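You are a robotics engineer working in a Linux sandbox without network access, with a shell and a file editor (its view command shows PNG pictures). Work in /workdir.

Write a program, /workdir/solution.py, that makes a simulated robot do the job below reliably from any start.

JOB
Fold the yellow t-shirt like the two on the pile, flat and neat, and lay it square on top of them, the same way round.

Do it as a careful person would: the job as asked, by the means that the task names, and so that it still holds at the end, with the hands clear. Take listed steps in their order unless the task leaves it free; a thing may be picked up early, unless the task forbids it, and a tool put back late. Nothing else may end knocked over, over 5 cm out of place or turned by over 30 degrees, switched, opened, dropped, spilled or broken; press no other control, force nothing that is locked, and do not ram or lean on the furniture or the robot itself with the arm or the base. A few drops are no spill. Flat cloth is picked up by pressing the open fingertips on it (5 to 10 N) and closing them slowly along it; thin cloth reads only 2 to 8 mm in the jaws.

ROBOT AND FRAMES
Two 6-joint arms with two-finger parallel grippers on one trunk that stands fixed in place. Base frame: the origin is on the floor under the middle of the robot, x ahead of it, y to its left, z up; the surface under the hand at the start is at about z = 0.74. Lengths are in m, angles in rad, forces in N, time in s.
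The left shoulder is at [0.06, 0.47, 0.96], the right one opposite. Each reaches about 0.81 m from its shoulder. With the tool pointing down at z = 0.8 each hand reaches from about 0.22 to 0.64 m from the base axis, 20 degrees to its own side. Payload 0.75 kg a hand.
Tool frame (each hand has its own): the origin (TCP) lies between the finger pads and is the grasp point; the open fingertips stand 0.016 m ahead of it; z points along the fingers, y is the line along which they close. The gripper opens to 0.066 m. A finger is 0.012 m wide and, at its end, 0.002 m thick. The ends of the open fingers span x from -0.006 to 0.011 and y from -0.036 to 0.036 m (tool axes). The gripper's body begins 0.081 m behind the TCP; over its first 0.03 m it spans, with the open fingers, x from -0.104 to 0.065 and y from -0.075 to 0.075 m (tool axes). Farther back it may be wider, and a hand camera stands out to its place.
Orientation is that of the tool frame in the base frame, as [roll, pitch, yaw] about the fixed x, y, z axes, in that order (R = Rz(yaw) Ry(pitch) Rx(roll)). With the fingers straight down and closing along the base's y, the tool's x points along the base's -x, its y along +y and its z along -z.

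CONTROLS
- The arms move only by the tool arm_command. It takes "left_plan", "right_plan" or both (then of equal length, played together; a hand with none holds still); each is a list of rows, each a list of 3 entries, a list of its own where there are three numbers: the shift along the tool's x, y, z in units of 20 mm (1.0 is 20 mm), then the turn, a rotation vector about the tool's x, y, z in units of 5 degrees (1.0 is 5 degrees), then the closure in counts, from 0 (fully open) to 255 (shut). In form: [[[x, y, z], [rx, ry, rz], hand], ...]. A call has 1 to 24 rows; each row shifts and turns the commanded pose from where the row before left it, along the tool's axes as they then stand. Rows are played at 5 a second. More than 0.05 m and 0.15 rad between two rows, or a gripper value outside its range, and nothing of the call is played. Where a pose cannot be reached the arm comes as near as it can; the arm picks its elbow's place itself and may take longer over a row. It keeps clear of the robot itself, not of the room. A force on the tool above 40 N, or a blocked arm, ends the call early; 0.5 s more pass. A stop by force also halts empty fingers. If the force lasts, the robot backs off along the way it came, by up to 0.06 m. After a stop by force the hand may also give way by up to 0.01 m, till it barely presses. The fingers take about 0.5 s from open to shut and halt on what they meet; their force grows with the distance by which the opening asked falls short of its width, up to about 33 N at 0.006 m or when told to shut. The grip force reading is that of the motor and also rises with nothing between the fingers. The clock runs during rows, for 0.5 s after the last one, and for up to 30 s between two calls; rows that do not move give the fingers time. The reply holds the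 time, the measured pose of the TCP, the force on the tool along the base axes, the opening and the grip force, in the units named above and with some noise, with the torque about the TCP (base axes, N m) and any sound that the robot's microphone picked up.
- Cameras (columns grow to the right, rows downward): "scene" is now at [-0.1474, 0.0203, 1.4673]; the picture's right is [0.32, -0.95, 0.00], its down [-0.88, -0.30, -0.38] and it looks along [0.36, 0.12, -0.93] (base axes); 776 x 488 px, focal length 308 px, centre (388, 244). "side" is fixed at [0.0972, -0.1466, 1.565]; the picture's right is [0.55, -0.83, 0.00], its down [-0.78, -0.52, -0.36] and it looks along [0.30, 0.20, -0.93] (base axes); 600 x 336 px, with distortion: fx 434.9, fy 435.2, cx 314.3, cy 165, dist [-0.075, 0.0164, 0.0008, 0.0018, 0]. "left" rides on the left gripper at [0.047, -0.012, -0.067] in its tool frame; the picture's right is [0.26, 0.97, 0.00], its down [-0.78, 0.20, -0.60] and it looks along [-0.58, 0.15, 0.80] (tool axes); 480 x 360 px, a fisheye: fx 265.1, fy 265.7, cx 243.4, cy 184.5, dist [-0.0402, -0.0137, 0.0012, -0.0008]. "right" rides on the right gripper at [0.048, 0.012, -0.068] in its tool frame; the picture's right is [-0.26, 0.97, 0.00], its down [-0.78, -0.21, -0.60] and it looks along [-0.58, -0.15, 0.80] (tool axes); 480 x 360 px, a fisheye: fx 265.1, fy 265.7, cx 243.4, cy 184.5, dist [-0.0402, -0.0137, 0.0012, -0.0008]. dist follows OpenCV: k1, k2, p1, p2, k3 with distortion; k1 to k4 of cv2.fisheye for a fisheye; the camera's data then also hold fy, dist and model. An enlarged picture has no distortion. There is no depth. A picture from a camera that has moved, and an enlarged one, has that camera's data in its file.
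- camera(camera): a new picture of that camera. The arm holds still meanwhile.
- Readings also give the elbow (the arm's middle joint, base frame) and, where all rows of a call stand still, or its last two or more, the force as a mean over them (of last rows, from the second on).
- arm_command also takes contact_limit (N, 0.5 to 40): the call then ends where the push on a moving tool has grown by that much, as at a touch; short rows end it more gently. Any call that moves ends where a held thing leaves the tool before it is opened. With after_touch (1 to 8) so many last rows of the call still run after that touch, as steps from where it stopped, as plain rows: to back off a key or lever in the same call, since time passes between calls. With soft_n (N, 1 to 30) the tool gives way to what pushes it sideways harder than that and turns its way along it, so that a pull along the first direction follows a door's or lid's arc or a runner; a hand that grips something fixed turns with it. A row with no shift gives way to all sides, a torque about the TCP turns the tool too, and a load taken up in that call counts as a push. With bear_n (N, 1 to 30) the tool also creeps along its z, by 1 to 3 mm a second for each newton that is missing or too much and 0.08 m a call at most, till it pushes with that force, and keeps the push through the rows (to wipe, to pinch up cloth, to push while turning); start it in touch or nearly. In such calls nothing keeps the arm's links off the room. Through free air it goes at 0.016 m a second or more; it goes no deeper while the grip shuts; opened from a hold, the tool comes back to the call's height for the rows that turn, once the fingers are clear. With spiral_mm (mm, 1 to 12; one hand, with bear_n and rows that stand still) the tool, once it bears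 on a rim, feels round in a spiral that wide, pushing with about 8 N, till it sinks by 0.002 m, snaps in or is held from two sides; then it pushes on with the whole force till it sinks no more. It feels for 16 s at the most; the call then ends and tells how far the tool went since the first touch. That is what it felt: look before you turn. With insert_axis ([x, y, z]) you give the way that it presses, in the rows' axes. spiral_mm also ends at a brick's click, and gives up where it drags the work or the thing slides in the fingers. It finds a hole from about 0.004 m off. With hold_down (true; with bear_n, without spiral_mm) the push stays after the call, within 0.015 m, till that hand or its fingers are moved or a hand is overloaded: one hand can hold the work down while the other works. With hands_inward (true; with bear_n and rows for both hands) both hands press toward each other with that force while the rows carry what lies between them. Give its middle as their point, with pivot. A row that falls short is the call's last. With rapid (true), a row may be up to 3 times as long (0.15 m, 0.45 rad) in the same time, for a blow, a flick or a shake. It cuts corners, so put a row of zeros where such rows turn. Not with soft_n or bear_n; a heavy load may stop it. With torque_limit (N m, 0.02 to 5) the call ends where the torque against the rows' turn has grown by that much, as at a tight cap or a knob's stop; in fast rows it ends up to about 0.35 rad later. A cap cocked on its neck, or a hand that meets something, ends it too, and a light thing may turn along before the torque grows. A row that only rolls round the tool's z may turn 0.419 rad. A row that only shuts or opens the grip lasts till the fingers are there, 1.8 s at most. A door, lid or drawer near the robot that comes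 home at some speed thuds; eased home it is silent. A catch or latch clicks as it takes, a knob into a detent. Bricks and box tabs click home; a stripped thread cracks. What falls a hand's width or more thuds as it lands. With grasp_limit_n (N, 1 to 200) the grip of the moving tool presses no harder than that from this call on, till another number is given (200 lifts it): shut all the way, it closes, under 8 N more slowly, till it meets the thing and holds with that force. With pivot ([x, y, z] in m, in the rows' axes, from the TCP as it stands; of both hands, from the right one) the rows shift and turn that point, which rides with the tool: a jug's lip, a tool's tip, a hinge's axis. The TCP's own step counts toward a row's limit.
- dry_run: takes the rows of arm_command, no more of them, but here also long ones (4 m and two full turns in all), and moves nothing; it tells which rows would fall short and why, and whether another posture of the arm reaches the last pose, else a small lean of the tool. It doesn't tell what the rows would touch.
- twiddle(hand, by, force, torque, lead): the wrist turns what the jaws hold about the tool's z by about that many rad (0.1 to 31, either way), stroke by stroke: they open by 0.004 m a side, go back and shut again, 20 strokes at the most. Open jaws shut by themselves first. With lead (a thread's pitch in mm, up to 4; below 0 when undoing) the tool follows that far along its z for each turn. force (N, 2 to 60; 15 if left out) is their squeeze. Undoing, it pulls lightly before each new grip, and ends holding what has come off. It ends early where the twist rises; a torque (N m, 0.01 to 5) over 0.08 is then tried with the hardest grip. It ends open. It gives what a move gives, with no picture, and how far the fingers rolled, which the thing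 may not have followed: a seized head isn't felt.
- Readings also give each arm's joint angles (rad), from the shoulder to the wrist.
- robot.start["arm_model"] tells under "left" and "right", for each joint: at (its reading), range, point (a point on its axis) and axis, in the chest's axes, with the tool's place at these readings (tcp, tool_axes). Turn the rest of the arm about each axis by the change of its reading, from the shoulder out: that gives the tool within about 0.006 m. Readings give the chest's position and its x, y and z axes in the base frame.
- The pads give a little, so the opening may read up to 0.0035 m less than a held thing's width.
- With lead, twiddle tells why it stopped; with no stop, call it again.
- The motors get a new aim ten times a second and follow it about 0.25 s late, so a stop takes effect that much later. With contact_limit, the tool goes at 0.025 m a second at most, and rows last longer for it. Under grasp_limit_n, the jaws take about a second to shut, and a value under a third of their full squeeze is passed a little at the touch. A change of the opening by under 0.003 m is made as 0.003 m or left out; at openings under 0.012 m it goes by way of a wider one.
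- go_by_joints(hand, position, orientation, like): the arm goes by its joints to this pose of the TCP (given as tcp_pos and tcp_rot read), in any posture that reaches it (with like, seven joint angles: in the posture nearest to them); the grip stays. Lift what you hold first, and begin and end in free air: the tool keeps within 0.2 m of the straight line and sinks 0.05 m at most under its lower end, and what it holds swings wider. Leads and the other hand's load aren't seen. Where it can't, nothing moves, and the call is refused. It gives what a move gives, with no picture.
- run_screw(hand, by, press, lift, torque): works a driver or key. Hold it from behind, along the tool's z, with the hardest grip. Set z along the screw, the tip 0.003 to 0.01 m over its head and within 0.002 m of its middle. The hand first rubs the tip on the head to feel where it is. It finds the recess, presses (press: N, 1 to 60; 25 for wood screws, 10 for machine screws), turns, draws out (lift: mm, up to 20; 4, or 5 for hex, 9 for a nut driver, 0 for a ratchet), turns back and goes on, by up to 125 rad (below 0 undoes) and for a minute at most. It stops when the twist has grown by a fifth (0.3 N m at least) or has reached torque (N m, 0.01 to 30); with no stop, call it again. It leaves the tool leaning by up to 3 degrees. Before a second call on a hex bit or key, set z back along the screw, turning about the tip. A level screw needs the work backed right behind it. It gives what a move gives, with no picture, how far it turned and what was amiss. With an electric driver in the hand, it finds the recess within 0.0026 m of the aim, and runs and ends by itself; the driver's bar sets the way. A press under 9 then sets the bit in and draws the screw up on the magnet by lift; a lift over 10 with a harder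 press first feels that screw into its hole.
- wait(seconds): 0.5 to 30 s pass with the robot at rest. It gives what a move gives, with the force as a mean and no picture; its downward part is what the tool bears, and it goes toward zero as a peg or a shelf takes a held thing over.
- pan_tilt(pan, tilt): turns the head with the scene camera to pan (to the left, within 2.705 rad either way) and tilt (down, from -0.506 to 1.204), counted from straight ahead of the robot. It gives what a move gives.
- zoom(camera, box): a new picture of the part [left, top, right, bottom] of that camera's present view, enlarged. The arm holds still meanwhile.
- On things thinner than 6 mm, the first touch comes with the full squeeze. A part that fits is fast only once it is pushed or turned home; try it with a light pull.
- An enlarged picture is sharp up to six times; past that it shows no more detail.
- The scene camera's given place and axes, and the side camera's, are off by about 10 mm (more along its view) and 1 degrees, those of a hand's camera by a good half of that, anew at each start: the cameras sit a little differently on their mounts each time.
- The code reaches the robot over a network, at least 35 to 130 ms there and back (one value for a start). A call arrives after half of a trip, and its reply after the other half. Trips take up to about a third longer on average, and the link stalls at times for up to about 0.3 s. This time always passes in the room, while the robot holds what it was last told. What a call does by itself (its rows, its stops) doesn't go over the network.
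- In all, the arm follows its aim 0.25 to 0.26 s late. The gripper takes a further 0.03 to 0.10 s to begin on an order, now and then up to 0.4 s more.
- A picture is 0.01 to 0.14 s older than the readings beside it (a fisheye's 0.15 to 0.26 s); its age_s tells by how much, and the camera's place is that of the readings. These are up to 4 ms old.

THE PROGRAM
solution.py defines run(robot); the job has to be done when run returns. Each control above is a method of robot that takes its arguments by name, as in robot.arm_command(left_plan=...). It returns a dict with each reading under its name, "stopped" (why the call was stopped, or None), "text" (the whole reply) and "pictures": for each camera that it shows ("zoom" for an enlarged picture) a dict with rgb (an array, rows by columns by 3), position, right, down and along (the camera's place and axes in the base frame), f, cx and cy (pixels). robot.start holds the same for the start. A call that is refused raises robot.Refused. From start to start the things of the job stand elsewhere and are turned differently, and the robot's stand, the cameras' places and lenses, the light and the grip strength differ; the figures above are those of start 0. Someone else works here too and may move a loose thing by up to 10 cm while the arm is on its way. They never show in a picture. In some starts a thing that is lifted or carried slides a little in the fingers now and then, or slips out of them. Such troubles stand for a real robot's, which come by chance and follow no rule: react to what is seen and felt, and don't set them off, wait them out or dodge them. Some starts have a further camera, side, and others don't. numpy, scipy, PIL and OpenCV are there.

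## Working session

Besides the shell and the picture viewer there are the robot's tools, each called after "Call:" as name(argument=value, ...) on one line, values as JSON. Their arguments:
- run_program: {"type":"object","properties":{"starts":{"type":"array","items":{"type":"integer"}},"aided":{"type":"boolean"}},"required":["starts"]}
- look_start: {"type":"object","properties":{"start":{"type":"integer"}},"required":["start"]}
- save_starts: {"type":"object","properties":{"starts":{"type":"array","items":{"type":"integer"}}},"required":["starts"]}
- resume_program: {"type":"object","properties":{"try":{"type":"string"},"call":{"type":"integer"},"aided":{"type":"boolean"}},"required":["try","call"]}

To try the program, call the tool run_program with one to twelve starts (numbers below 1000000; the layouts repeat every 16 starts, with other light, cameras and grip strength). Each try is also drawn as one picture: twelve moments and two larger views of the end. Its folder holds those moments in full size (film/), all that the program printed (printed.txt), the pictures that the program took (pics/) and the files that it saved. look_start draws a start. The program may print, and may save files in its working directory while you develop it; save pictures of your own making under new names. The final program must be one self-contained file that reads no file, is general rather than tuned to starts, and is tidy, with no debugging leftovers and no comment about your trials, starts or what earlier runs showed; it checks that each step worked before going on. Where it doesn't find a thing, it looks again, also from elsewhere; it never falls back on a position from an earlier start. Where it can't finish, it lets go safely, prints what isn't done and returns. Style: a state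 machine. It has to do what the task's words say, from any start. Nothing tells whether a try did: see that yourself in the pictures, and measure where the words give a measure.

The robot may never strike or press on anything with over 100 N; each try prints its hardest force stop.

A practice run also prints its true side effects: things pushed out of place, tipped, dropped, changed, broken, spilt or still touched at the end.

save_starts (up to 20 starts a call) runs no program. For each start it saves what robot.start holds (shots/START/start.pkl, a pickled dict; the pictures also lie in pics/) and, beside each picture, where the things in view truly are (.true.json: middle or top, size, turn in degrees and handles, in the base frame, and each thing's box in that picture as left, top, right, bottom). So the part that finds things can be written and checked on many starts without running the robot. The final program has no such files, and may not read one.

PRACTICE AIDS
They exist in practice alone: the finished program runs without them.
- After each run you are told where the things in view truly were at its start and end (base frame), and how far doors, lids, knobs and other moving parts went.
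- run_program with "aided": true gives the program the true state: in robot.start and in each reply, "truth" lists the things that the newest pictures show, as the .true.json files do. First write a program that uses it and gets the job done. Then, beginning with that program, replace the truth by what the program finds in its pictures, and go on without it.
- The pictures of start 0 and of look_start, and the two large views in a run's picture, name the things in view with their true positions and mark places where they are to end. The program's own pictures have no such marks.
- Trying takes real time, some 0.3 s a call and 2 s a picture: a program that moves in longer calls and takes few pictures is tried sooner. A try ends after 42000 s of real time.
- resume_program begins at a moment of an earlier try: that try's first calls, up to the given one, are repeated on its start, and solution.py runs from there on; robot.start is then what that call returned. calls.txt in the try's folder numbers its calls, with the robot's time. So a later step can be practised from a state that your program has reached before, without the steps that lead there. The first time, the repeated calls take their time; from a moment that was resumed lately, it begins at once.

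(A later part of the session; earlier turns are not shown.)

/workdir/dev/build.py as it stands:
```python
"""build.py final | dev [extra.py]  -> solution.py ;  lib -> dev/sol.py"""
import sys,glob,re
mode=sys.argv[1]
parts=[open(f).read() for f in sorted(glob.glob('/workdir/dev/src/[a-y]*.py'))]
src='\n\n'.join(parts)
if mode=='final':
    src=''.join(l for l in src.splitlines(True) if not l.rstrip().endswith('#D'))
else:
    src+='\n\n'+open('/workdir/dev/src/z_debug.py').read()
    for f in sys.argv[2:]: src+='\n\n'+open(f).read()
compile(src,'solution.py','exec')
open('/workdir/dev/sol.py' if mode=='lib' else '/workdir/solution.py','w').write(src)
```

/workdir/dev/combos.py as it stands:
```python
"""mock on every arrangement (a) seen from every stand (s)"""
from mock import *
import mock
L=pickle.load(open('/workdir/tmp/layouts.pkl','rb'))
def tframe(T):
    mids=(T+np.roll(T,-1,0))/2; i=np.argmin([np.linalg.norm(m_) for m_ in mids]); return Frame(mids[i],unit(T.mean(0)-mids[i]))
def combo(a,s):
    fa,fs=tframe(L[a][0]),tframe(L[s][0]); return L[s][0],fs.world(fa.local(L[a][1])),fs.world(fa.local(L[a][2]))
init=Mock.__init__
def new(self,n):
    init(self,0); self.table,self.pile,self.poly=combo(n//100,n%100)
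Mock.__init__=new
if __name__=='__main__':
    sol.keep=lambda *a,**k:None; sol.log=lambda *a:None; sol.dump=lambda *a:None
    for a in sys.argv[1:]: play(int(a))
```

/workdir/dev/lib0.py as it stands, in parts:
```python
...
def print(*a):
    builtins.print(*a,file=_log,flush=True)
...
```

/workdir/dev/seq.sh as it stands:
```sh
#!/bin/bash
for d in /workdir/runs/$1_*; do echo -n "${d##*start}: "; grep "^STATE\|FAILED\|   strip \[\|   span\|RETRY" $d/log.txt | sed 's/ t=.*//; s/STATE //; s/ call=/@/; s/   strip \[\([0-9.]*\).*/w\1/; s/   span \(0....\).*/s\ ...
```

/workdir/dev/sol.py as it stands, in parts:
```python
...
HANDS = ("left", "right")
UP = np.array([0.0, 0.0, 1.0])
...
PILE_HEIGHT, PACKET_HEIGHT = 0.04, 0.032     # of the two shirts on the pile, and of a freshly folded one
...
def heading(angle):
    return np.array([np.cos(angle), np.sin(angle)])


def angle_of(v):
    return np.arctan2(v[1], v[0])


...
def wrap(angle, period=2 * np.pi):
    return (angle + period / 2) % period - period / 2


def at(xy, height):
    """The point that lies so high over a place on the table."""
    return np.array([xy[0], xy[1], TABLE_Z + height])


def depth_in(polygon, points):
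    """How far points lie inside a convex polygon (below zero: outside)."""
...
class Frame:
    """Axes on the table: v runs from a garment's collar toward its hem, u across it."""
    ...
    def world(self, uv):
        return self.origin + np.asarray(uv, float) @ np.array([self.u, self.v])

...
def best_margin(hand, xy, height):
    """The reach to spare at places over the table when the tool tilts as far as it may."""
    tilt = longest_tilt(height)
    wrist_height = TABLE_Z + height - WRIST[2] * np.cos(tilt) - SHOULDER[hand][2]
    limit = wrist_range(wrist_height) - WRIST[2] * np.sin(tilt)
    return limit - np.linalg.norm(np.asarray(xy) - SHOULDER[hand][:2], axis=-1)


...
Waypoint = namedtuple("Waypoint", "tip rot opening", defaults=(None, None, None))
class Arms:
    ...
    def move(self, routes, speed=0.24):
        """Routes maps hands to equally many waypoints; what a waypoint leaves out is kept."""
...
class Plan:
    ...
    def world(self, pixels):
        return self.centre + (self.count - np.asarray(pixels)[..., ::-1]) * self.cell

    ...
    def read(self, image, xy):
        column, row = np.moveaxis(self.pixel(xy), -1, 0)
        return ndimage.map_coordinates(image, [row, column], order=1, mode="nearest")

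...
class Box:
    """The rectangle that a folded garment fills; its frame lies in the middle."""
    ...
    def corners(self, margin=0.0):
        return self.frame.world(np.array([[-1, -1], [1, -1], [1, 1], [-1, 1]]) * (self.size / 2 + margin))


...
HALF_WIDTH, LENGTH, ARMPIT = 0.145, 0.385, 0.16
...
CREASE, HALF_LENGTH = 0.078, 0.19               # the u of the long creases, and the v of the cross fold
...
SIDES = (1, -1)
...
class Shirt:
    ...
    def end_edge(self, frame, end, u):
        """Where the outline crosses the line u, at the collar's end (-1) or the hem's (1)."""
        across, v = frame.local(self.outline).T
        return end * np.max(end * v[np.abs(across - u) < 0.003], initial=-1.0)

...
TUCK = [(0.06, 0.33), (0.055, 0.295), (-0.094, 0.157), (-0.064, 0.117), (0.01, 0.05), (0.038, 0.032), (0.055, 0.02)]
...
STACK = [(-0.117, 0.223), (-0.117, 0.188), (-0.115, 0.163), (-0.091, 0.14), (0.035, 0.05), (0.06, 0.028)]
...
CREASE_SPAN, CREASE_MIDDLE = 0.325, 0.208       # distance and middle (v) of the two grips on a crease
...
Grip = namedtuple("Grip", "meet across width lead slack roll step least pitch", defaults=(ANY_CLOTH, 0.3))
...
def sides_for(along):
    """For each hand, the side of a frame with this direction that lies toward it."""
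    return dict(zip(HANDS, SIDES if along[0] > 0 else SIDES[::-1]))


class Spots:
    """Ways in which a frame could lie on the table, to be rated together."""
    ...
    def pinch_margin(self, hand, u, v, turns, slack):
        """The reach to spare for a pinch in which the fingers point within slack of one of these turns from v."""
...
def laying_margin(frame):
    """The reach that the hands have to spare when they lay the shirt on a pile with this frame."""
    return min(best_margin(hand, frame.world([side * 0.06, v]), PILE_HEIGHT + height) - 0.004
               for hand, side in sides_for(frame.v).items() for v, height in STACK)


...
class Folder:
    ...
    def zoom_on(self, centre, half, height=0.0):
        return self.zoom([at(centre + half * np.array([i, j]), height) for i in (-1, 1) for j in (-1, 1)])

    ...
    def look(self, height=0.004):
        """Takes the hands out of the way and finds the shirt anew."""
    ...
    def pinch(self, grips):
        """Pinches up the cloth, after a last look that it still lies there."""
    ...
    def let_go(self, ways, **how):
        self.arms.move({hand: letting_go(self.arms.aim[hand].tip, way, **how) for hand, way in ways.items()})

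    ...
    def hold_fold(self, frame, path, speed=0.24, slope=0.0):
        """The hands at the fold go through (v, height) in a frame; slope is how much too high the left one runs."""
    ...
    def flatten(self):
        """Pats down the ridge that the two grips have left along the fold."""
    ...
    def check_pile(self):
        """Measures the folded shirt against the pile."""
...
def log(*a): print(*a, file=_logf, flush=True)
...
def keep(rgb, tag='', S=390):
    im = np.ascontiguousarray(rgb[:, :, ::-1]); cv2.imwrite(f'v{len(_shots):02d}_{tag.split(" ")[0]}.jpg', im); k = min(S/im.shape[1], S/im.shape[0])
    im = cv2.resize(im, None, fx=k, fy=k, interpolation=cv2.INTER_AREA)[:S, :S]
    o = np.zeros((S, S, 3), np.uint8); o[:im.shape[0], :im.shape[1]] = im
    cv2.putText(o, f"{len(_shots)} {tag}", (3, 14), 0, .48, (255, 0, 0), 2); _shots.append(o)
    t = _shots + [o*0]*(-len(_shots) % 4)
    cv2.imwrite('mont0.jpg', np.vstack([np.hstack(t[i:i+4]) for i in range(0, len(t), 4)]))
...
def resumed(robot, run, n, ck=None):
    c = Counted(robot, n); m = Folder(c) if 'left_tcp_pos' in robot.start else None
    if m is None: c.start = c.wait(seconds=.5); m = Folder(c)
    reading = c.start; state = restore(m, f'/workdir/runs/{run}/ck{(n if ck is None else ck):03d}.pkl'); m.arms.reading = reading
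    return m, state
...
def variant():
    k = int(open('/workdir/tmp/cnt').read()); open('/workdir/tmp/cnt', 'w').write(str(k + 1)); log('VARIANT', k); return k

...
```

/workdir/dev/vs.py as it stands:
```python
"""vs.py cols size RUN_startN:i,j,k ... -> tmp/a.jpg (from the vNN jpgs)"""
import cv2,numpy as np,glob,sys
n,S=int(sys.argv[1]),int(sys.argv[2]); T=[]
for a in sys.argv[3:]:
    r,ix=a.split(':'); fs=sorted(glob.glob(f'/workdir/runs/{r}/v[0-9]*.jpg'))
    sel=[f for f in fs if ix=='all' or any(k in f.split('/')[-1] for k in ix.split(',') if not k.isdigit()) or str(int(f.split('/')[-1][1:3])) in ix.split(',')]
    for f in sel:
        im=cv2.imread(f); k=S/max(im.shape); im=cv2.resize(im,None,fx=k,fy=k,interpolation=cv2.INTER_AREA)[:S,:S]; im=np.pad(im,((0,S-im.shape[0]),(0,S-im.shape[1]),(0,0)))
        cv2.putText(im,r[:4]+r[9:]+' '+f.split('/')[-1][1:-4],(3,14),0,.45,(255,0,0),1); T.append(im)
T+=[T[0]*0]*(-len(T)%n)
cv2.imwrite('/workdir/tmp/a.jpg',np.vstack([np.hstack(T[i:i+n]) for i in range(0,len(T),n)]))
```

```bash
cd /workdir; dev/seq.sh 085; dev/seq.sh 086; python3 dev/vs.py 5 380 085_start305:all 086_start304:all; cut -c1-250 runs/086_start304/log.txt | head -75
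```

```text
305: assess@28 hang_by_hem@32 assess@44 hang_by_crease@48 stretch_crease@54 s0.338 check_strip@64 w0.151 fetch_pile@68 
304: assess@37 hang_by_hem@41 assess@54 hang_by_crease@58 stretch_crease@64 s0.334 check_strip@74 w0.168 take_strip@78 
VARIANT 1
STATE assess call=37 t=46.7 real=155
  . t=50.2 real=156 n=13 l:[0.24  0.497 1.006] lag[ 0 -3 -4] F[ 1 -1 -4] o=32.5 r:[ 0.239 -0.496  1.004] lag[-1  4 -6] F[ 1  1 -5] o=32.4
   pile ends [30.79  33.336 36.11  33.565] [0.932 0.893 1.416 0.758]
   pile ends [28.624 33.933 37.788 32.48 ] [0.825 0.865 1.588 0.722]
   hem 0.97 area 0.094 print True frame [0.681 0.156] [-1.     0.004]
   collar 0.0000 at [0.064 0.038] [-1.     0.004]
STATE choose_opening call=41 t=50.2 real=158
STATE hang_by_hem call=41 t=50.2 real=159
   pinch left meet [0.328 0.277] place [0.322 0.276] cost 0.28 fingers [ 0.065 -0.288 -0.955] y [0.976 0.219 0.   ] right meet [0.328 0.037] place [0.322 0.039] cost 0.14 fingers [ 0.067  0.288 -0.955] y [-0.974  0.227  0.   ]
  . t=54.5 real=160 n=14 l:[0.324 0.274 0.792] lag[ 2 -2  7] F[2 1 4] o=42.5 r:[0.322 0.037 0.787] lag[ 0 -2  2] F[-5 -9  4] o=42.4
  . t=55.8 real=163 n=3 l:[0.323 0.274 0.753] lag[ 2 -3  6] F[ 2 -1  4] o=42.5 r:[0.324 0.039 0.75 ] lag[ 2 -1  3] F[ -6 -10   3] o=42.4
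  . t=56.6 real=167 n=1 l:[0.322 0.275 0.747] lag[ 2 -3  5] F[-1  1  5] o=42.5 r:[0.324 0.04  0.747] lag[3 0 5] F[-3 -6  6] o=42.4
  . t=57.4 real=172 n=1 l:[0.323 0.274 0.744] lag[ 2 -3  6] F[-1  1  7] o=42.4 r:[0.325 0.041 0.747] lag[4 1 9] F[-4 -7  8] o=42.4
   roll left -0.2 T[-0.05, 0.19, -0.13] right -0.1 T[-0.33, 0.25, 0.06]
   depth left 0.0110
   depth right 0.0110
  . t=58.9 real=181 n=9 l:[0.323 0.272 0.744] lag[ -3  -6 -26] F[ 0 -1  3] o=22.7 r:[0.323 0.044 0.746] lag[ -5   5 -24] F[1 2 2] o=22.5
   TEXT ['time_s: 58.9', 'stops so far: 1, the hardest at 55 N', 'stopped in row 5 (left hand): the force on the tool passed its limit at 55 N (the readings are from after the stop); the commanded pose is now the measured one']
  . t=60.5 real=191 n=5 l:[0.324 0.278 0.766] lag[-2  0 -4] F[ 4 -4 -6] o=4.0 r:[0.327 0.039 0.761] lag[-1  0 -9] F[ 6 12 -7] o=4.0
   spot [0.65 0.03] [-1.  0.] 0.24370197120788975
  . t=61.8 real=201 n=2 l:[0.322 0.279 0.834] lag[-5  0 -6] F[-1 -2 -7] o=4.0 r:[0.325 0.037 0.827] lag[ -2  -2 -13] F[ 0  2 -6] o=4.0
  . t=65.4 real=225 n=15 l:[0.534 0.147 1.139] lag[  4  -5 -21] F[10 -6  2] o=3.9 r:[ 0.529 -0.092  1.155] lag[-1  0 -5] F[5 5 5] o=4.0
  . t=71.0 real=257 n=24 l:[0.314 0.153 0.785] lag[-1  2  5] F[ 2 -2  4] o=3.8 r:[ 0.318 -0.091  0.782] lag[3 1 2] F[ 4  5 -1] o=3.9
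  . t=71.8 real=261 n=1 l:[0.284 0.152 0.761] lag[-1  1  6] F[ 2 -2  3] o=3.8 r:[ 0.292 -0.088  0.763] lag[7 4 8] F[1 2 4] o=3.9
  . t=73.8 real=269 n=7 l:[0.257 0.159 0.827] lag[-3  7 -8] F[ 0  1 -6] o=21.8 r:[ 0.262 -0.097  0.831] lag[ 2 -5 -4] F[ 1  1 -6] o=21.9
STATE assess call=54 t=73.8 real=269
  . t=76.8 real=271 n=11 l:[0.239 0.499 1.007] lag[-1 -1 -3] F[-1 -2 -5] o=31.8 r:[ 0.238 -0.501  1.004] lag[-2 -1 -6] F[-2  2 -4] o=31.9
   pile ends [30.781 33.22  35.86  33.421] [0.948 0.821 1.404 0.828]
   pile ends [28.483 33.843 37.808 32.448] [0.782 0.834 1.623 0.761]
   hem 0.88 area 0.111 print True frame [0.647 0.05 ] [-0.998 -0.069]
   collar 0.0102 at [0.023 0.012] [-0.998 -0.069]
STATE hang_by_crease call=58 t=76.8 real=273
   option 1 right 0.91 0.03 [ 0.63 -0.09] [-0.866  0.5  ]
   option -1 left 1.26 0.00 [0.65 0.06] [-1.  0.]
   pinch right meet [ 0.598 -0.055] place [ 0.596 -0.049] cost 0.55 fingers [ 0.632  0.124 -0.765] y [-0.192  0.981 -0.   ] left meet [ 0.294 -0.052] place [ 0.294 -0.046] cost 0.37 fingers [ 0.295  0.02  -0.955] y [-0.069  0.998  0.   ]
  . t=81.6 real=275 n=16 r:[ 0.598 -0.052  0.786] lag[ 2 -3  1] F[-11  -9   4] o=41.9 l:[ 0.293 -0.042  0.782] lag[-1  5 -3] F[-4 13  3] o=41.8
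  . t=83.0 real=279 n=3 r:[ 0.598 -0.049  0.749] lag[ 2 -2  2] F[-10  -9   6] o=41.9 l:[ 0.294 -0.044  0.746] lag[ 0  5 -1] F[-2  8  4] o=41.8
  . t=83.8 real=284 n=1 r:[ 0.598 -0.048  0.746] lag[ 3 -1  4] F[-10  -9   6] o=41.9 l:[ 0.295 -0.045  0.743] lag[0 5 1] F[-4 11  6] o=41.9
  . t=84.8 real=292 n=1 r:[ 0.599 -0.048  0.745] lag[4 0 7] F[-9 -9  8] o=41.8 l:[ 0.296 -0.048  0.742] lag[2 2 4] F[-5 13 10] o=42.1
   roll right 0.8 T[-0.18, 0.19, -0.21] left 0.1 T[-0.07, -0.03, -0.05]
   depth right 0.0110
   depth left 0.0093
  . t=87.4 real=311 n=9 r:[ 0.595 -0.054  0.756] lag[ -1  -1 -14] F[13 12 -8] o=2.6 l:[ 0.294 -0.047  0.752] lag[ -1   8 -18] F[  6 -16  -6] o=3.4
STATE stretch_crease call=64 t=87.4 real=311
  . t=88.4 real=317 n=2 l:[ 0.293 -0.046  0.798] lag[ -2  10 -22] F[ 1 -1 -6] o=3.4 r:[ 0.595 -0.054  0.806] lag[ -1  -1 -14] F[13 13 -7] o=2.6
  . t=90.0 real=327 n=5 r:[ 0.563 -0.097  0.822] lag[2 0 2] F[-11 -13   2] o=2.6 l:[0.298 0.059 0.811] lag[-1  4 -9] F[  5 -10  -4] o=3.4
  . t=90.8 real=333 n=1 r:[ 0.564 -0.097  0.822] lag[0 2 2] F[-12 -13   2] o=2.6 l:[0.296 0.063 0.81 ] lag[  0   6 -10] F[  6 -11  -4] o=3.4
  . t=91.6 real=338 n=1 r:[ 0.567 -0.098  0.822] lag[0 2 2] F[-12 -12   2] o=2.6 l:[0.292 0.064 0.811] lag[ 0  5 -9] F[  5 -11  -3] o=3.4
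  . t=92.4 real=344 n=1 r:[ 0.568 -0.1    0.821] lag[-2  2  1] F[-11 -11   3] o=2.6 l:[0.291 0.066 0.811] lag[ 1  5 -9] F[  5 -11  -4] o=3.4
  . t=94.2 real=356 n=6 r:[ 0.561 -0.116  1.052] lag[  0   3 -18] F[ 3  1 -5] o=2.6 l:[0.283 0.047 1.062] lag[ 3  4 -8] F[-2  7 -5] o=3.4
  . t=95.2 real=362 n=1 r:[ 0.563 -0.118  1.068] lag[-3  5 -2] F[2 3 1] o=2.6 l:[0.279 0.048 1.06 ] lag[  6   1 -10] F[  7 -14   4] o=3.4
  . t=96.1 real=367 n=1 r:[ 0.564 -0.116  1.071] lag[-8 10  1] F[-14 -12  -7] o=2.6 l:[0.275 0.052 1.061] lag[ 8  2 -9] F[  9 -14   5] o=3.4
   span 0.33493993751679607 asked 0.35300000000000004
STATE tuck_sides call=72 t=96.1 real=367
  . t=100.1 real=393 n=17 r:[ 0.561 -0.119  0.747] lag[-10  11 -13] F[10 15 -7] o=2.5 l:[0.275 0.061 0.762] lag[5 5 2] F[-2  6  1] o=3.4
  . t=102.3 real=402 n=8 r:[ 0.57  -0.159  0.826] lag[ -2  -3 -14] F[ 2  2 -5] o=21.5 l:[0.245 0.054 0.828] lag[ -3   9 -12] F[ 1 -2 -6] o=22.4
STATE check_strip call=74 t=102.3 real=402
  . t=105.7 real=403 n=14 l:[0.239 0.5   1.005] lag[-1  0 -5] F[-3 -2 -5] o=32.4 r:[ 0.241 -0.502  1.003] lag[ 1 -2 -7] F[ 2  0 -5] o=32.5
   pile ends [31.191 33.56  36.157 33.788] [0.921 0.882 1.42  0.777]
   pile ends [28.243 33.596 37.759 32.406] [0.784 0.853 1.609 0.753]
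   strip [0.168 0.372] [ 0.634 -0.073] [-0.899  0.438] ends 0.012 0.380
   edge [84. 84. 84. 83. 83. 81. 82. 82. 83. 83.]
   edge [80. 82. 84. 84. 84. 85. 84. 82. 79. 80.]
   strip collar 0.009877845027481768 [0.021 0.001] print [0.009 0.1  ]
   bumps 0.002 off middle 0.015
   taper 0.007
STATE take_strip call=78 t=105.7 real=405
```

View /workdir/tmp/a.jpg

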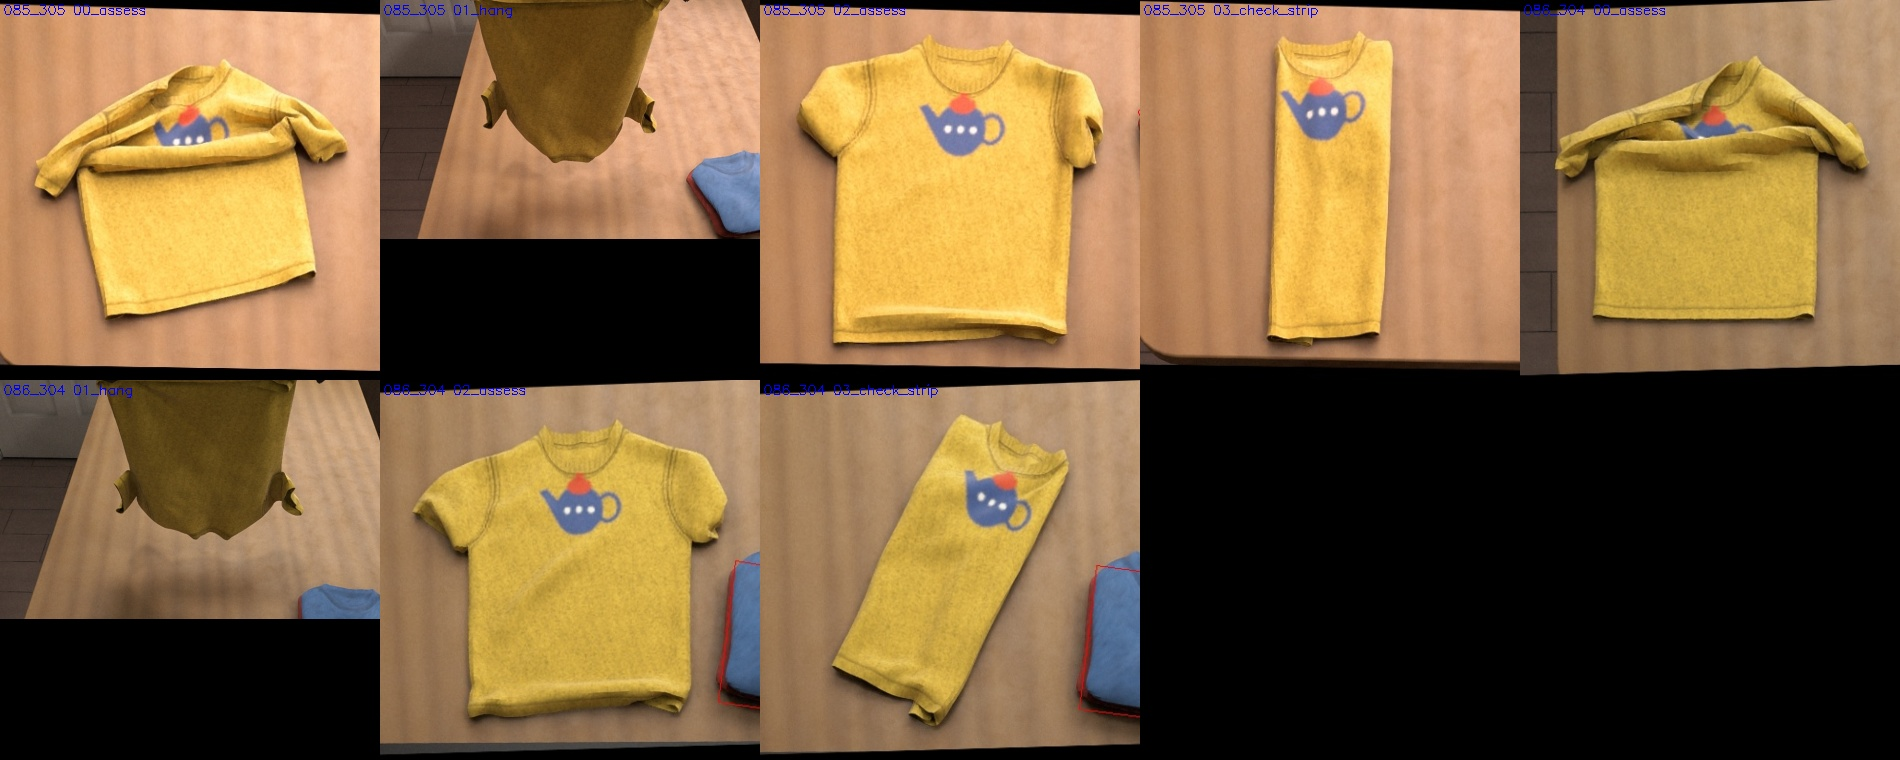

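```bash
cd /workdir/dev; cat > l10d.py <<'EOF'
from combos import *
import copy
T,P_,H_=combo(10,10); B=Box(P_,[-1,1]); B.size=np.array([.172,.188])
def moved(way,direction,turn):
    b=copy.copy(B); b.frame=Frame(B.frame.origin+way*heading(direction),heading(angle_of(B.frame.v)+turn)); return b
x,y,t=(a.ravel() for a in np.meshgrid(np.arange(.5,.8,.005),np.arange(-.1,.3,.005),np.pi+np.radians(np.arange(0,80,2.5))))
S=Spots(T,B,np.c_[x,y],t)
def strip_margins(slack):
    out={}
    best=None
    for side,hands in itertools.product(SIDES,(HANDS,HANDS[::-1])):
        m=np.min([best_margin(h,S.world(side*u,CREASE_MIDDLE+e*(CREASE_SPAN/2+.015)),z)-.005 for h,e in zip(hands,(-1,1)) for u,z in TUCK],0)
        best=m if best is None else np.maximum(best,m)
    out['tuck']=best
    out['fold']=np.min([S.pinch_margin(h,e*.06,HALF_LENGTH,[-e*np.pi/2],slack) for h,e in S.sides.items()],0)
    out['table']=np.min([depth_in(T,S.world(e*CREASE,v)) for e in SIDES for v in (0,LENGTH)],0)+.015
    return out
for slack in (.3,.5,.7,.9):
    M=strip_margins(slack); base=np.min(list(M.values()),0); keep_=base>-.02
    pts=np.stack([S.world(u,v)[keep_] for u in (-.08,0,.08) for v in (LENGTH,LENGTH-.05,LENGTH-.1)],1)
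    for kind,d0 in (('side',np.radians(50)),('end',np.radians(140))):
        rows=[]
        for way,slant,turn in itertools.product(np.arange(.04,.2,.01),(-.3,-.15,0,.15,.3),np.radians([-10,0,10,20,30,40])):
            b=moved(way,d0+turn/2+slant,turn); lm=laying_margin(b.frame)
            if lm<-.012 or depth_in(T,b.corners()).min()<-.02: continue
            deck=min(b.frame.world([s*.1,.06])[0] for s in SIDES)-.215
            gap=-depth_in(b.corners(),pts).max(1)-.01
            sc=np.minimum(np.minimum(base[keep_],gap),min(lm+.005,deck)); i=sc.argmax(); j=np.flatnonzero(keep_)[i]
            rows.append((round(sc[i],3),round(way,2),slant,round(np.degrees(turn)),'pile',b.frame.origin.round(3),'lay',round(lm,3),'deck',round(deck,3),'gap',round(gap[i],3),'strip',S.origin[j].round(3),round(np.degrees(t[j])-180),{k:round(v[j],3) for k,v in M.items()}))
        rows.sort(key=lambda r:-r[0])
        for r in rows[:2]: print(slack,kind,*r)
EOF
python3 l10d.py | sed 's/np.float64//g'
```

```text
0.3 side 0.033 0.19 -0.15 40 pile [ 0.447 -0.165] lay 0.044 deck 0.172 gap 0.033 strip [ 0.5  -0.03] 48 {'tuck': (0.036), 'fold': (0.068), 'table': (0.033)}
0.3 side 0.029 0.18 -0.15 40 pile [ 0.442 -0.174] lay 0.041 deck 0.167 gap 0.029 strip [ 0.5   -0.035] 48 {'tuck': (0.032), 'fold': (0.063), 'table': (0.036)}
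0.3 end 0.009 0.06 0 40 pile [ 0.3   -0.311] lay 0.004 deck 0.025 gap 0.012 strip [ 0.73 -0.09] 5 {'tuck': (0.011), 'fold': (0.011), 'table': (0.011)}
0.3 end 0.009 0.07 0 40 pile [ 0.29  -0.308] lay 0.012 deck 0.015 gap 0.009 strip [ 0.73 -0.09] 5 {'tuck': (0.011), 'fold': (0.011), 'table': (0.011)}
0.5 side 0.033 0.19 -0.15 40 pile [ 0.447 -0.165] lay 0.044 deck 0.172 gap 0.033 strip [ 0.5  -0.03] 48 {'tuck': (0.036), 'fold': (0.069), 'table': (0.033)}
0.5 side 0.03 0.19 0 30 pile [ 0.436 -0.16 ] lay 0.034 deck 0.145 gap 0.033 strip [ 0.5   -0.035] 57 {'tuck': (0.03), 'fold': (0.03), 'table': (0.038)}
0.5 end 0.015 0.07 0 40 pile [ 0.29  -0.308] lay 0.012 deck 0.015 gap 0.015 strip [0.625 0.075] 45 {'tuck': (0.021), 'fold': (0.015), 'table': (0.044)}
0.5 end 0.011 0.07 -0.15 40 pile [ 0.295 -0.298] lay 0.018 deck 0.02 gap 0.012 strip [0.64  0.075] 42 {'tuck': (0.011), 'fold': (0.011), 'table': (0.044)}
0.7 side 0.033 0.19 -0.15 40 pile [ 0.447 -0.165] lay 0.044 deck 0.172 gap 0.033 strip [ 0.5  -0.03] 48 {'tuck': (0.036), 'fold': (0.069), 'table': (0.033)}
0.7 side 0.03 0.19 0 30 pile [ 0.436 -0.16 ] lay 0.034 deck 0.145 gap 0.033 strip [ 0.5   -0.035] 57 {'tuck': (0.03), 'fold': (0.03), 'table': (0.038)}
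0.7 end 0.02 0.07 -0.15 40 pile [ 0.295 -0.298] lay 0.018 deck 0.02 gap 0.02 strip [0.635 0.09 ] 45 {'tuck': (0.022), 'fold': (0.024), 'table': (0.04)}
0.7 end 0.017 0.08 -0.3 40 pile [ 0.292 -0.284] lay 0.033 deck 0.017 gap 0.019 strip [0.645 0.095] 42 {'tuck': (0.019), 'fold': (0.024), 'table': (0.033)}
0.9 side 0.033 0.19 -0.15 40 pile [ 0.447 -0.165] lay 0.044 deck 0.172 gap 0.033 strip [ 0.5  -0.03] 48 {'tuck': (0.036), 'fold': (0.069), 'table': (0.033)}
0.9 side 0.03 0.19 0 30 pile [ 0.436 -0.16 ] lay 0.034 deck 0.145 gap 0.033 strip [ 0.5   -0.035] 57 {'tuck': (0.03), 'fold': (0.03), 'table': (0.038)}
0.9 end 0.025 0.07 -0.3 40 pile [ 0.3  -0.29] lay 0.024 deck 0.025 gap 0.025 strip [0.645 0.11 ] 45 {'tuck': (0.026), 'fold': (0.034), 'table': (0.033)}
0.9 end 0.02 0.06 -0.3 40 pile [ 0.308 -0.296] lay 0.015 deck 0.033 gap 0.021 strip [0.635 0.105] 48 {'tuck': (0.029), 'fold': (0.034), 'table': (0.029)}
```

```bash
cd /workdir/dev; python3 - <<'EOF'
s=open('l10d.py').read()
s=s.replace("for v in (LENGTH,LENGTH-.05,LENGTH-.1)],1)","for v in np.linspace(0,LENGTH,9)],1); base[keep_]=np.minimum(base[keep_],-depth_in(B.corners(),pts).max(1)-.02)")
s=s.replace("np.arange(.5,.8,.005),np.arange(-.1,.3,.005),np.pi+np.radians(np.arange(0,80,2.5))","np.arange(.55,.85,.005),np.arange(-.25,.3,.005),np.pi+np.radians(np.arange(-20,80,2.5))")
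s=s.replace("keep_=base>-.02","keep_=base>-.005").replace("[-10,0,10,20,30,40]","TURNS").replace("for slack in (.3,.5,.7,.9):","for slack,TURNS in itertools.product((.3,.6,.9),([0],[15],[30],[45])):").replace("rows[:2]","rows[:1]").replace("np.arange(.04,.2,.01)","np.arange(.04,.16,.01)")
open('l10d.py','w').write(s)
EOF
python3 l10d.py | sed 's/np.float64//g'
```

```text
0.3 end -0.034 0.12 -0.3 0 pile [ 0.291 -0.231] lay -0.005 deck -0.034 gap -0.033 strip [ 0.72 -0.12] -2 {'tuck': (0.024), 'fold': (-0.001), 'table': (-0.005)}
0.3 side -0.058 0.14 0.3 15 pile [ 0.393 -0.197] lay 0.0 deck 0.081 gap -0.057 strip [ 0.555 -0.045] 32 {'tuck': (-0.003), 'fold': (0.083), 'table': (0.006)}
0.3 end -0.014 0.09 -0.3 15 pile [ 0.298 -0.263] lay -0.008 deck -0.014 gap -0.013 strip [ 0.72  -0.125] -2 {'tuck': (0.027), 'fold': (-0.004), 'table': (-0.001)}
0.3 side -0.012 0.07 0.3 30 pile [ 0.366 -0.263] lay -0.008 deck 0.074 gap -0.012 strip [ 0.74  -0.095] 0 {'tuck': (-0.002), 'fold': (0.001), 'table': (0.0)}
0.3 end 0.003 0.07 -0.3 30 pile [ 0.304 -0.285] lay 0.003 deck 0.013 gap 0.009 strip [ 0.735 -0.09 ] 2 {'tuck': (0.003), 'fold': (0.008), 'table': (0.003)}
0.3 side 0.003 0.04 0 45 pile [ 0.368 -0.294] lay -0.002 deck 0.085 gap 0.008 strip [ 0.735 -0.09 ] 2 {'tuck': (0.003), 'fold': (0.008), 'table': (0.003)}
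0.3 end 0.003 0.04 -0.3 45 pile [ 0.323 -0.309] lay 0.007 deck 0.04 gap 0.021 strip [ 0.735 -0.09 ] 2 {'tuck': (0.003), 'fold': (0.008), 'table': (0.003)}
0.6 end -0.034 0.12 -0.3 0 pile [ 0.291 -0.231] lay -0.005 deck -0.034 gap -0.031 strip [ 0.715 -0.16 ] -10 {'tuck': (0.039), 'fold': (-0.003), 'table': (-0.004)}
0.6 side -0.046 0.13 0.3 15 pile [ 0.39  -0.207] lay -0.006 deck 0.079 gap -0.046 strip [ 0.745 -0.12 ] -8 {'tuck': (-0.004), 'fold': (0.002), 'table': (-0.004)}
0.6 end -0.014 0.09 -0.3 15 pile [ 0.298 -0.263] lay -0.008 deck -0.014 gap -0.01 strip [ 0.71  -0.165] -10 {'tuck': (0.046), 'fold': (-0.003), 'table': (-0.004)}
0.6 side -0.002 0.08 0.3 30 pile [ 0.367 -0.253] lay -0.0 deck 0.075 gap -0.001 strip [ 0.745 -0.125] -8 {'tuck': (-0.001), 'fold': (-0.002), 'table': (-0.001)}
0.6 end 0.008 0.07 -0.3 30 pile [ 0.304 -0.285] lay 0.003 deck 0.013 gap 0.008 strip [0.665 0.1  ] 38 {'tuck': (0.011), 'fold': (0.012), 'table': (0.011)}
0.6 side 0.005 0.04 0.15 45 pile [ 0.362 -0.292] lay 0.003 deck 0.079 gap 0.006 strip [ 0.74  -0.115] -2 {'tuck': (0.005), 'fold': (0.007), 'table': (0.005)}
0.6 end 0.012 0.06 -0.15 45 pile [ 0.302 -0.306] lay 0.02 deck 0.019 gap 0.013 strip [0.655 0.095] 40 {'tuck': (0.013), 'fold': (0.012), 'table': (0.024)}
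0.9 end -0.034 0.12 -0.3 0 pile [ 0.291 -0.231] lay -0.005 deck -0.034 gap -0.027 strip [ 0.71  -0.185] -15 {'tuck': (0.049), 'fold': (-0.005), 'table': (-0.002)}
0.9 side -0.02 0.13 0.3 15 pile [ 0.39  -0.207] lay -0.006 deck 0.079 gap -0.02 strip [0.71 0.14] 35 {'tuck': (-0.002), 'fold': (-0.001), 'table': (-0.003)}
0.9 end -0.014 0.09 -0.3 15 pile [ 0.298 -0.263] lay -0.008 deck -0.014 gap 0.004 strip [ 0.71  -0.185] -15 {'tuck': (0.049), 'fold': (-0.005), 'table': (-0.002)}
0.9 side 0.005 0.08 0.3 30 pile [ 0.367 -0.253] lay -0.0 deck 0.075 gap 0.005 strip [0.695 0.135] 38 {'tuck': (0.005), 'fold': (0.006), 'table': (0.006)}
0.9 end 0.008 0.07 -0.3 30 pile [ 0.304 -0.285] lay 0.003 deck 0.013 gap 0.012 strip [0.645 0.085] 45 {'tuck': (0.011), 'fold': (0.045), 'table': (0.05)}
0.9 side 0.011 0.04 0.3 45 pile [ 0.356 -0.292] lay 0.006 deck 0.073 gap 0.015 strip [0.68  0.135] 40 {'tuck': (0.016), 'fold': (0.011), 'table': (0.012)}
0.9 end 0.023 0.06 -0.3 45 pile [ 0.307 -0.298] lay 0.025 deck 0.023 gap 0.025 strip [0.645 0.11 ] 45 {'tuck': (0.026), 'fold': (0.034), 'table': (0.033)}
```

```bash
cd /workdir/dev; cat > x_e.py <<'EOF'
def one_hand(m,k):
    m.look(0.016)
    box=Box(m.shirt.outline,m.frame.v); f=box.frame; log('packet',box.size,f.origin,f.v)
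    edge=f.world([0,m.shirt.end_edge(f,1,0.0)])
    if k==0: grip=Grip(edge-f.v*.02,f.v,.056,.004,.1,0.0,-.004*f.v,.006,.5)
    else: grip=Grip(edge-f.v*.03,f.v,.064,.012,.1,0.0,-.004*f.v,.006,.8)
    m.pinch({'right':grip}); rot=m.arms.aim['right'].rot; p=m.arms.aim['right'].tip
    m.arms.move({'right':[Waypoint(at(f.world([0,0.0]),.13)),Waypoint(at(f.world([0,-.08]),.27))]})
    keep(m.zoom_on(f.world([0,-.08]),.14,.17).rgb,'packet')
    pile=m.pile.frame; rot=Rotation.from_rotvec(UP*wrap(angle_of(pile.v)-angle_of(f.v)))*rot
    way=[Waypoint(at(pile.world([0,v]),PILE_HEIGHT+h),rot) for v,h in STACK]
    m.arms.move({'right':way[:2]}); keep(m.zoom_on(pile.origin,.16,.15).rgb,'over')
    m.arms.move({'right':way[2:]},.15); keep(m.zoom_on(pile.origin,.15,.06).rgb,'laid')
    m.let_go({'right':pile.v},sweep=.03,opening=.04)
    m.state_name='flatten'; m.flatten(); m.check_pile()
def run(robot):
    k=variant()
    try:
        m,s=resumed(robot,'084_start303',58)
        f=Frame(m.frame.world([0,.17]),m.frame.v)
        m.hold_fold(m.frame,[(HALF_LENGTH,.15),(HALF_LENGTH,.27)])
        m.hold_fold(f,STACK[:2]); m.hold_fold(f,STACK[2:],.15)
        m.let_go({hand: side * f.u for hand, side in sides_for(f.v).items()}, sweep=0.045, opening=0.03)
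        one_hand(m,k)
    except Exception:
        import traceback; log(traceback.format_exc())
EOF
echo 0 > ../tmp/cnt; python3 build.py dev x_par.py x_e.py
```

```text
(no output)
```

Call:
resume_program(try="084_start303", call=58)

```text
start 303: the program ran to its end; ended at 132 s after 32 calls; force stops 0; side effects: none; picture: runs/087_start303/film.png
truly, at the start (base frame, m): yellow t-shirt middle [0.399, 0.097, 0.763], its own corners (two of the hem, then the upper outer ends) [[0.309, 0.112, 0.742], [0.353, 0.031, 0.755], [0.419, -0.005, 0.752], [0.404, 0.205, 0.741]], the middle of its top edge [0.487, 0.027, 0.755], 24% lying open; folded blue t-shirt middle [0.439, -0.136, 0.77], turned -84.0 degrees; folded red t-shirt middle [0.444, -0.128, 0.75], turned -86.0 degrees
truly, at the end (base frame, m): yellow t-shirt middle [0.444, -0.141, 0.797], its own corners (two of the hem, then the upper outer ends) [[0.511, -0.111, 0.783], [0.487, -0.159, 0.786], [0.509, -0.108, 0.803], [0.501, -0.146, 0.784]], the middle of its top edge [0.541, -0.142, 0.784], 27% lying open
```

```bash
cd /workdir; python3 dev/vs.py 3 560 087_start303:all; cut -c1-250 runs/087_start303/log.txt | head -75
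```

```text
VARIANT 0
  . t=82.2 real=298 n=6 l:[0.444 0.183 1.   ] lag[ -4  -6 -10] F[ 0 -2 -5] o=7.3 r:[0.434 0.072 0.992] lag[ -7   5 -18] F[ 0  3 -6] o=6.3
  . t=84.0 real=312 n=6 l:[0.581 0.176 0.931] lag[-4 -6  3] F[1 0 3] o=7.3 r:[0.572 0.067 0.927] lag[-7  7 -1] F[-19 -12  -1] o=6.3
  . t=87.2 real=341 n=12 l:[0.407 0.186 0.77 ] lag[-1 -5  2] F[ 3 -1  0] o=7.3 r:[0.396 0.073 0.761] lag[-5  3 -7] F[ 9 12 -8] o=6.3
  . t=89.0 real=352 n=6 l:[0.41  0.235 0.843] lag[ 0 -1 -5] F[ 8 -3 -6] o=30.2 r:[0.399 0.026 0.837] lag[  0   1 -11] F[ 7  7 -6] o=30.2
  . t=90.0 real=352 n=2 r:[0.395 0.023 0.894] lag[ -4  -2 -16] F[ 1  1 -7] o=30.2
   by joints right [ 0.002  0.    -0.001] None [-0.482, -0.705, 0.0, 2.314, 0.283, 1.424, -1.208]
  . t=94.6 real=354 n=9 l:[0.241 0.498 1.008] lag[ 1 -2 -2] F[ 1  1 -4] o=33.4 r:[ 0.24  -0.501  1.008] lag[ 0 -1 -2] F[ 3 -3  2] o=33.2
packet [0.175 0.191] [0.465 0.121] [-0.998  0.061]
   pinch right meet [0.388 0.126] place [0.384 0.126] cost 0.21 fingers [ 0.039  0.643 -0.765] y [-0.998  0.061  0.   ]
  . t=98.9 real=358 n=17 r:[0.379 0.116 0.773] lag[ -5  -9 -12] F[ -9 -13   4] o=56.3
  . t=100.2 real=366 n=3 r:[0.387 0.128 0.745] lag[-1 -4 -2] F[ -8 -13  10] o=56.1
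  . t=101.0 real=373 n=1 r:[0.388 0.131 0.744] lag[ 1 -2  2] F[-6 -9 12] o=56.1
  . t=101.8 real=379 n=1 r:[0.389 0.132 0.744] lag[ 1 -1  6] F[ -7 -12  14] o=55.9
   roll right -0.4 T[-0.23, -0.11, 0.13]
   depth right 0.0073
  . t=104.2 real=400 n=9 r:[0.392 0.125 0.745] lag[  0  -7 -25] F[11 14 -8] o=6.3
  . t=106.4 real=415 n=7 r:[0.544 0.115 0.973] lag[ -1  -1 -37] F[21 19 -1] o=5.9
  . t=108.3 real=428 n=6 r:[ 0.544 -0.125  0.951] lag[ -3  -4 -17] F[11  4  3] o=5.9
  . t=111.3 real=452 n=11 r:[ 0.37  -0.146  0.798] lag[ -1  -4 -10] F[11  4 -6] o=5.9
  . t=113.2 real=467 n=6 r:[ 0.336 -0.151  0.872] lag[ -4  -6 -16] F[-1  0 -7] o=39.9
  . t=115.8 real=469 n=10 l:[0.241 0.5   1.011] lag[1 0 1] F[1 0 0] o=33.4 r:[ 0.238 -0.5    1.004] lag[-2  0 -6] F[-1  1 -6] o=31.7
  . t=117.1 real=470 n=2 l:[0.241 0.5   1.011] lag[1 0 1] F[ 1  0 -1] o=33.4
  . t=119.3 real=471 n=8 r:[ 0.369 -0.203  0.893] lag[-3 -1 -7] F[-8 -2  0] o=31.7
  . t=124.7 real=492 n=24 r:[ 0.361 -0.121  0.838] lag[ -2  -3 -12] F[ 8  7 -6] o=31.7
  . t=128.7 real=513 n=17 r:[ 0.363 -0.17   0.837] lag[ -6  -3 -13] F[ 1  0 -7] o=31.7
  . t=131.3 real=515 n=10 l:[0.241 0.5   1.011] lag[1 0 1] F[1 0 0] o=33.4 r:[ 0.236 -0.497  1.002] lag[-4  3 -8] F[ 1  1 -5] o=31.7
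   result size [0.005 0.006] low [ 0.006 -0.008] high [ 0.011 -0.002] turn -2.0 out 0.004
   packet edges L [79. 80. 79. 77. 75. 76. 77. 79.] R [100.  96.  88.  84.  84.  83.  83.  83.] ends [[-98, -100, -104], [83, 94, 84]] print [ 13. -28.]
```

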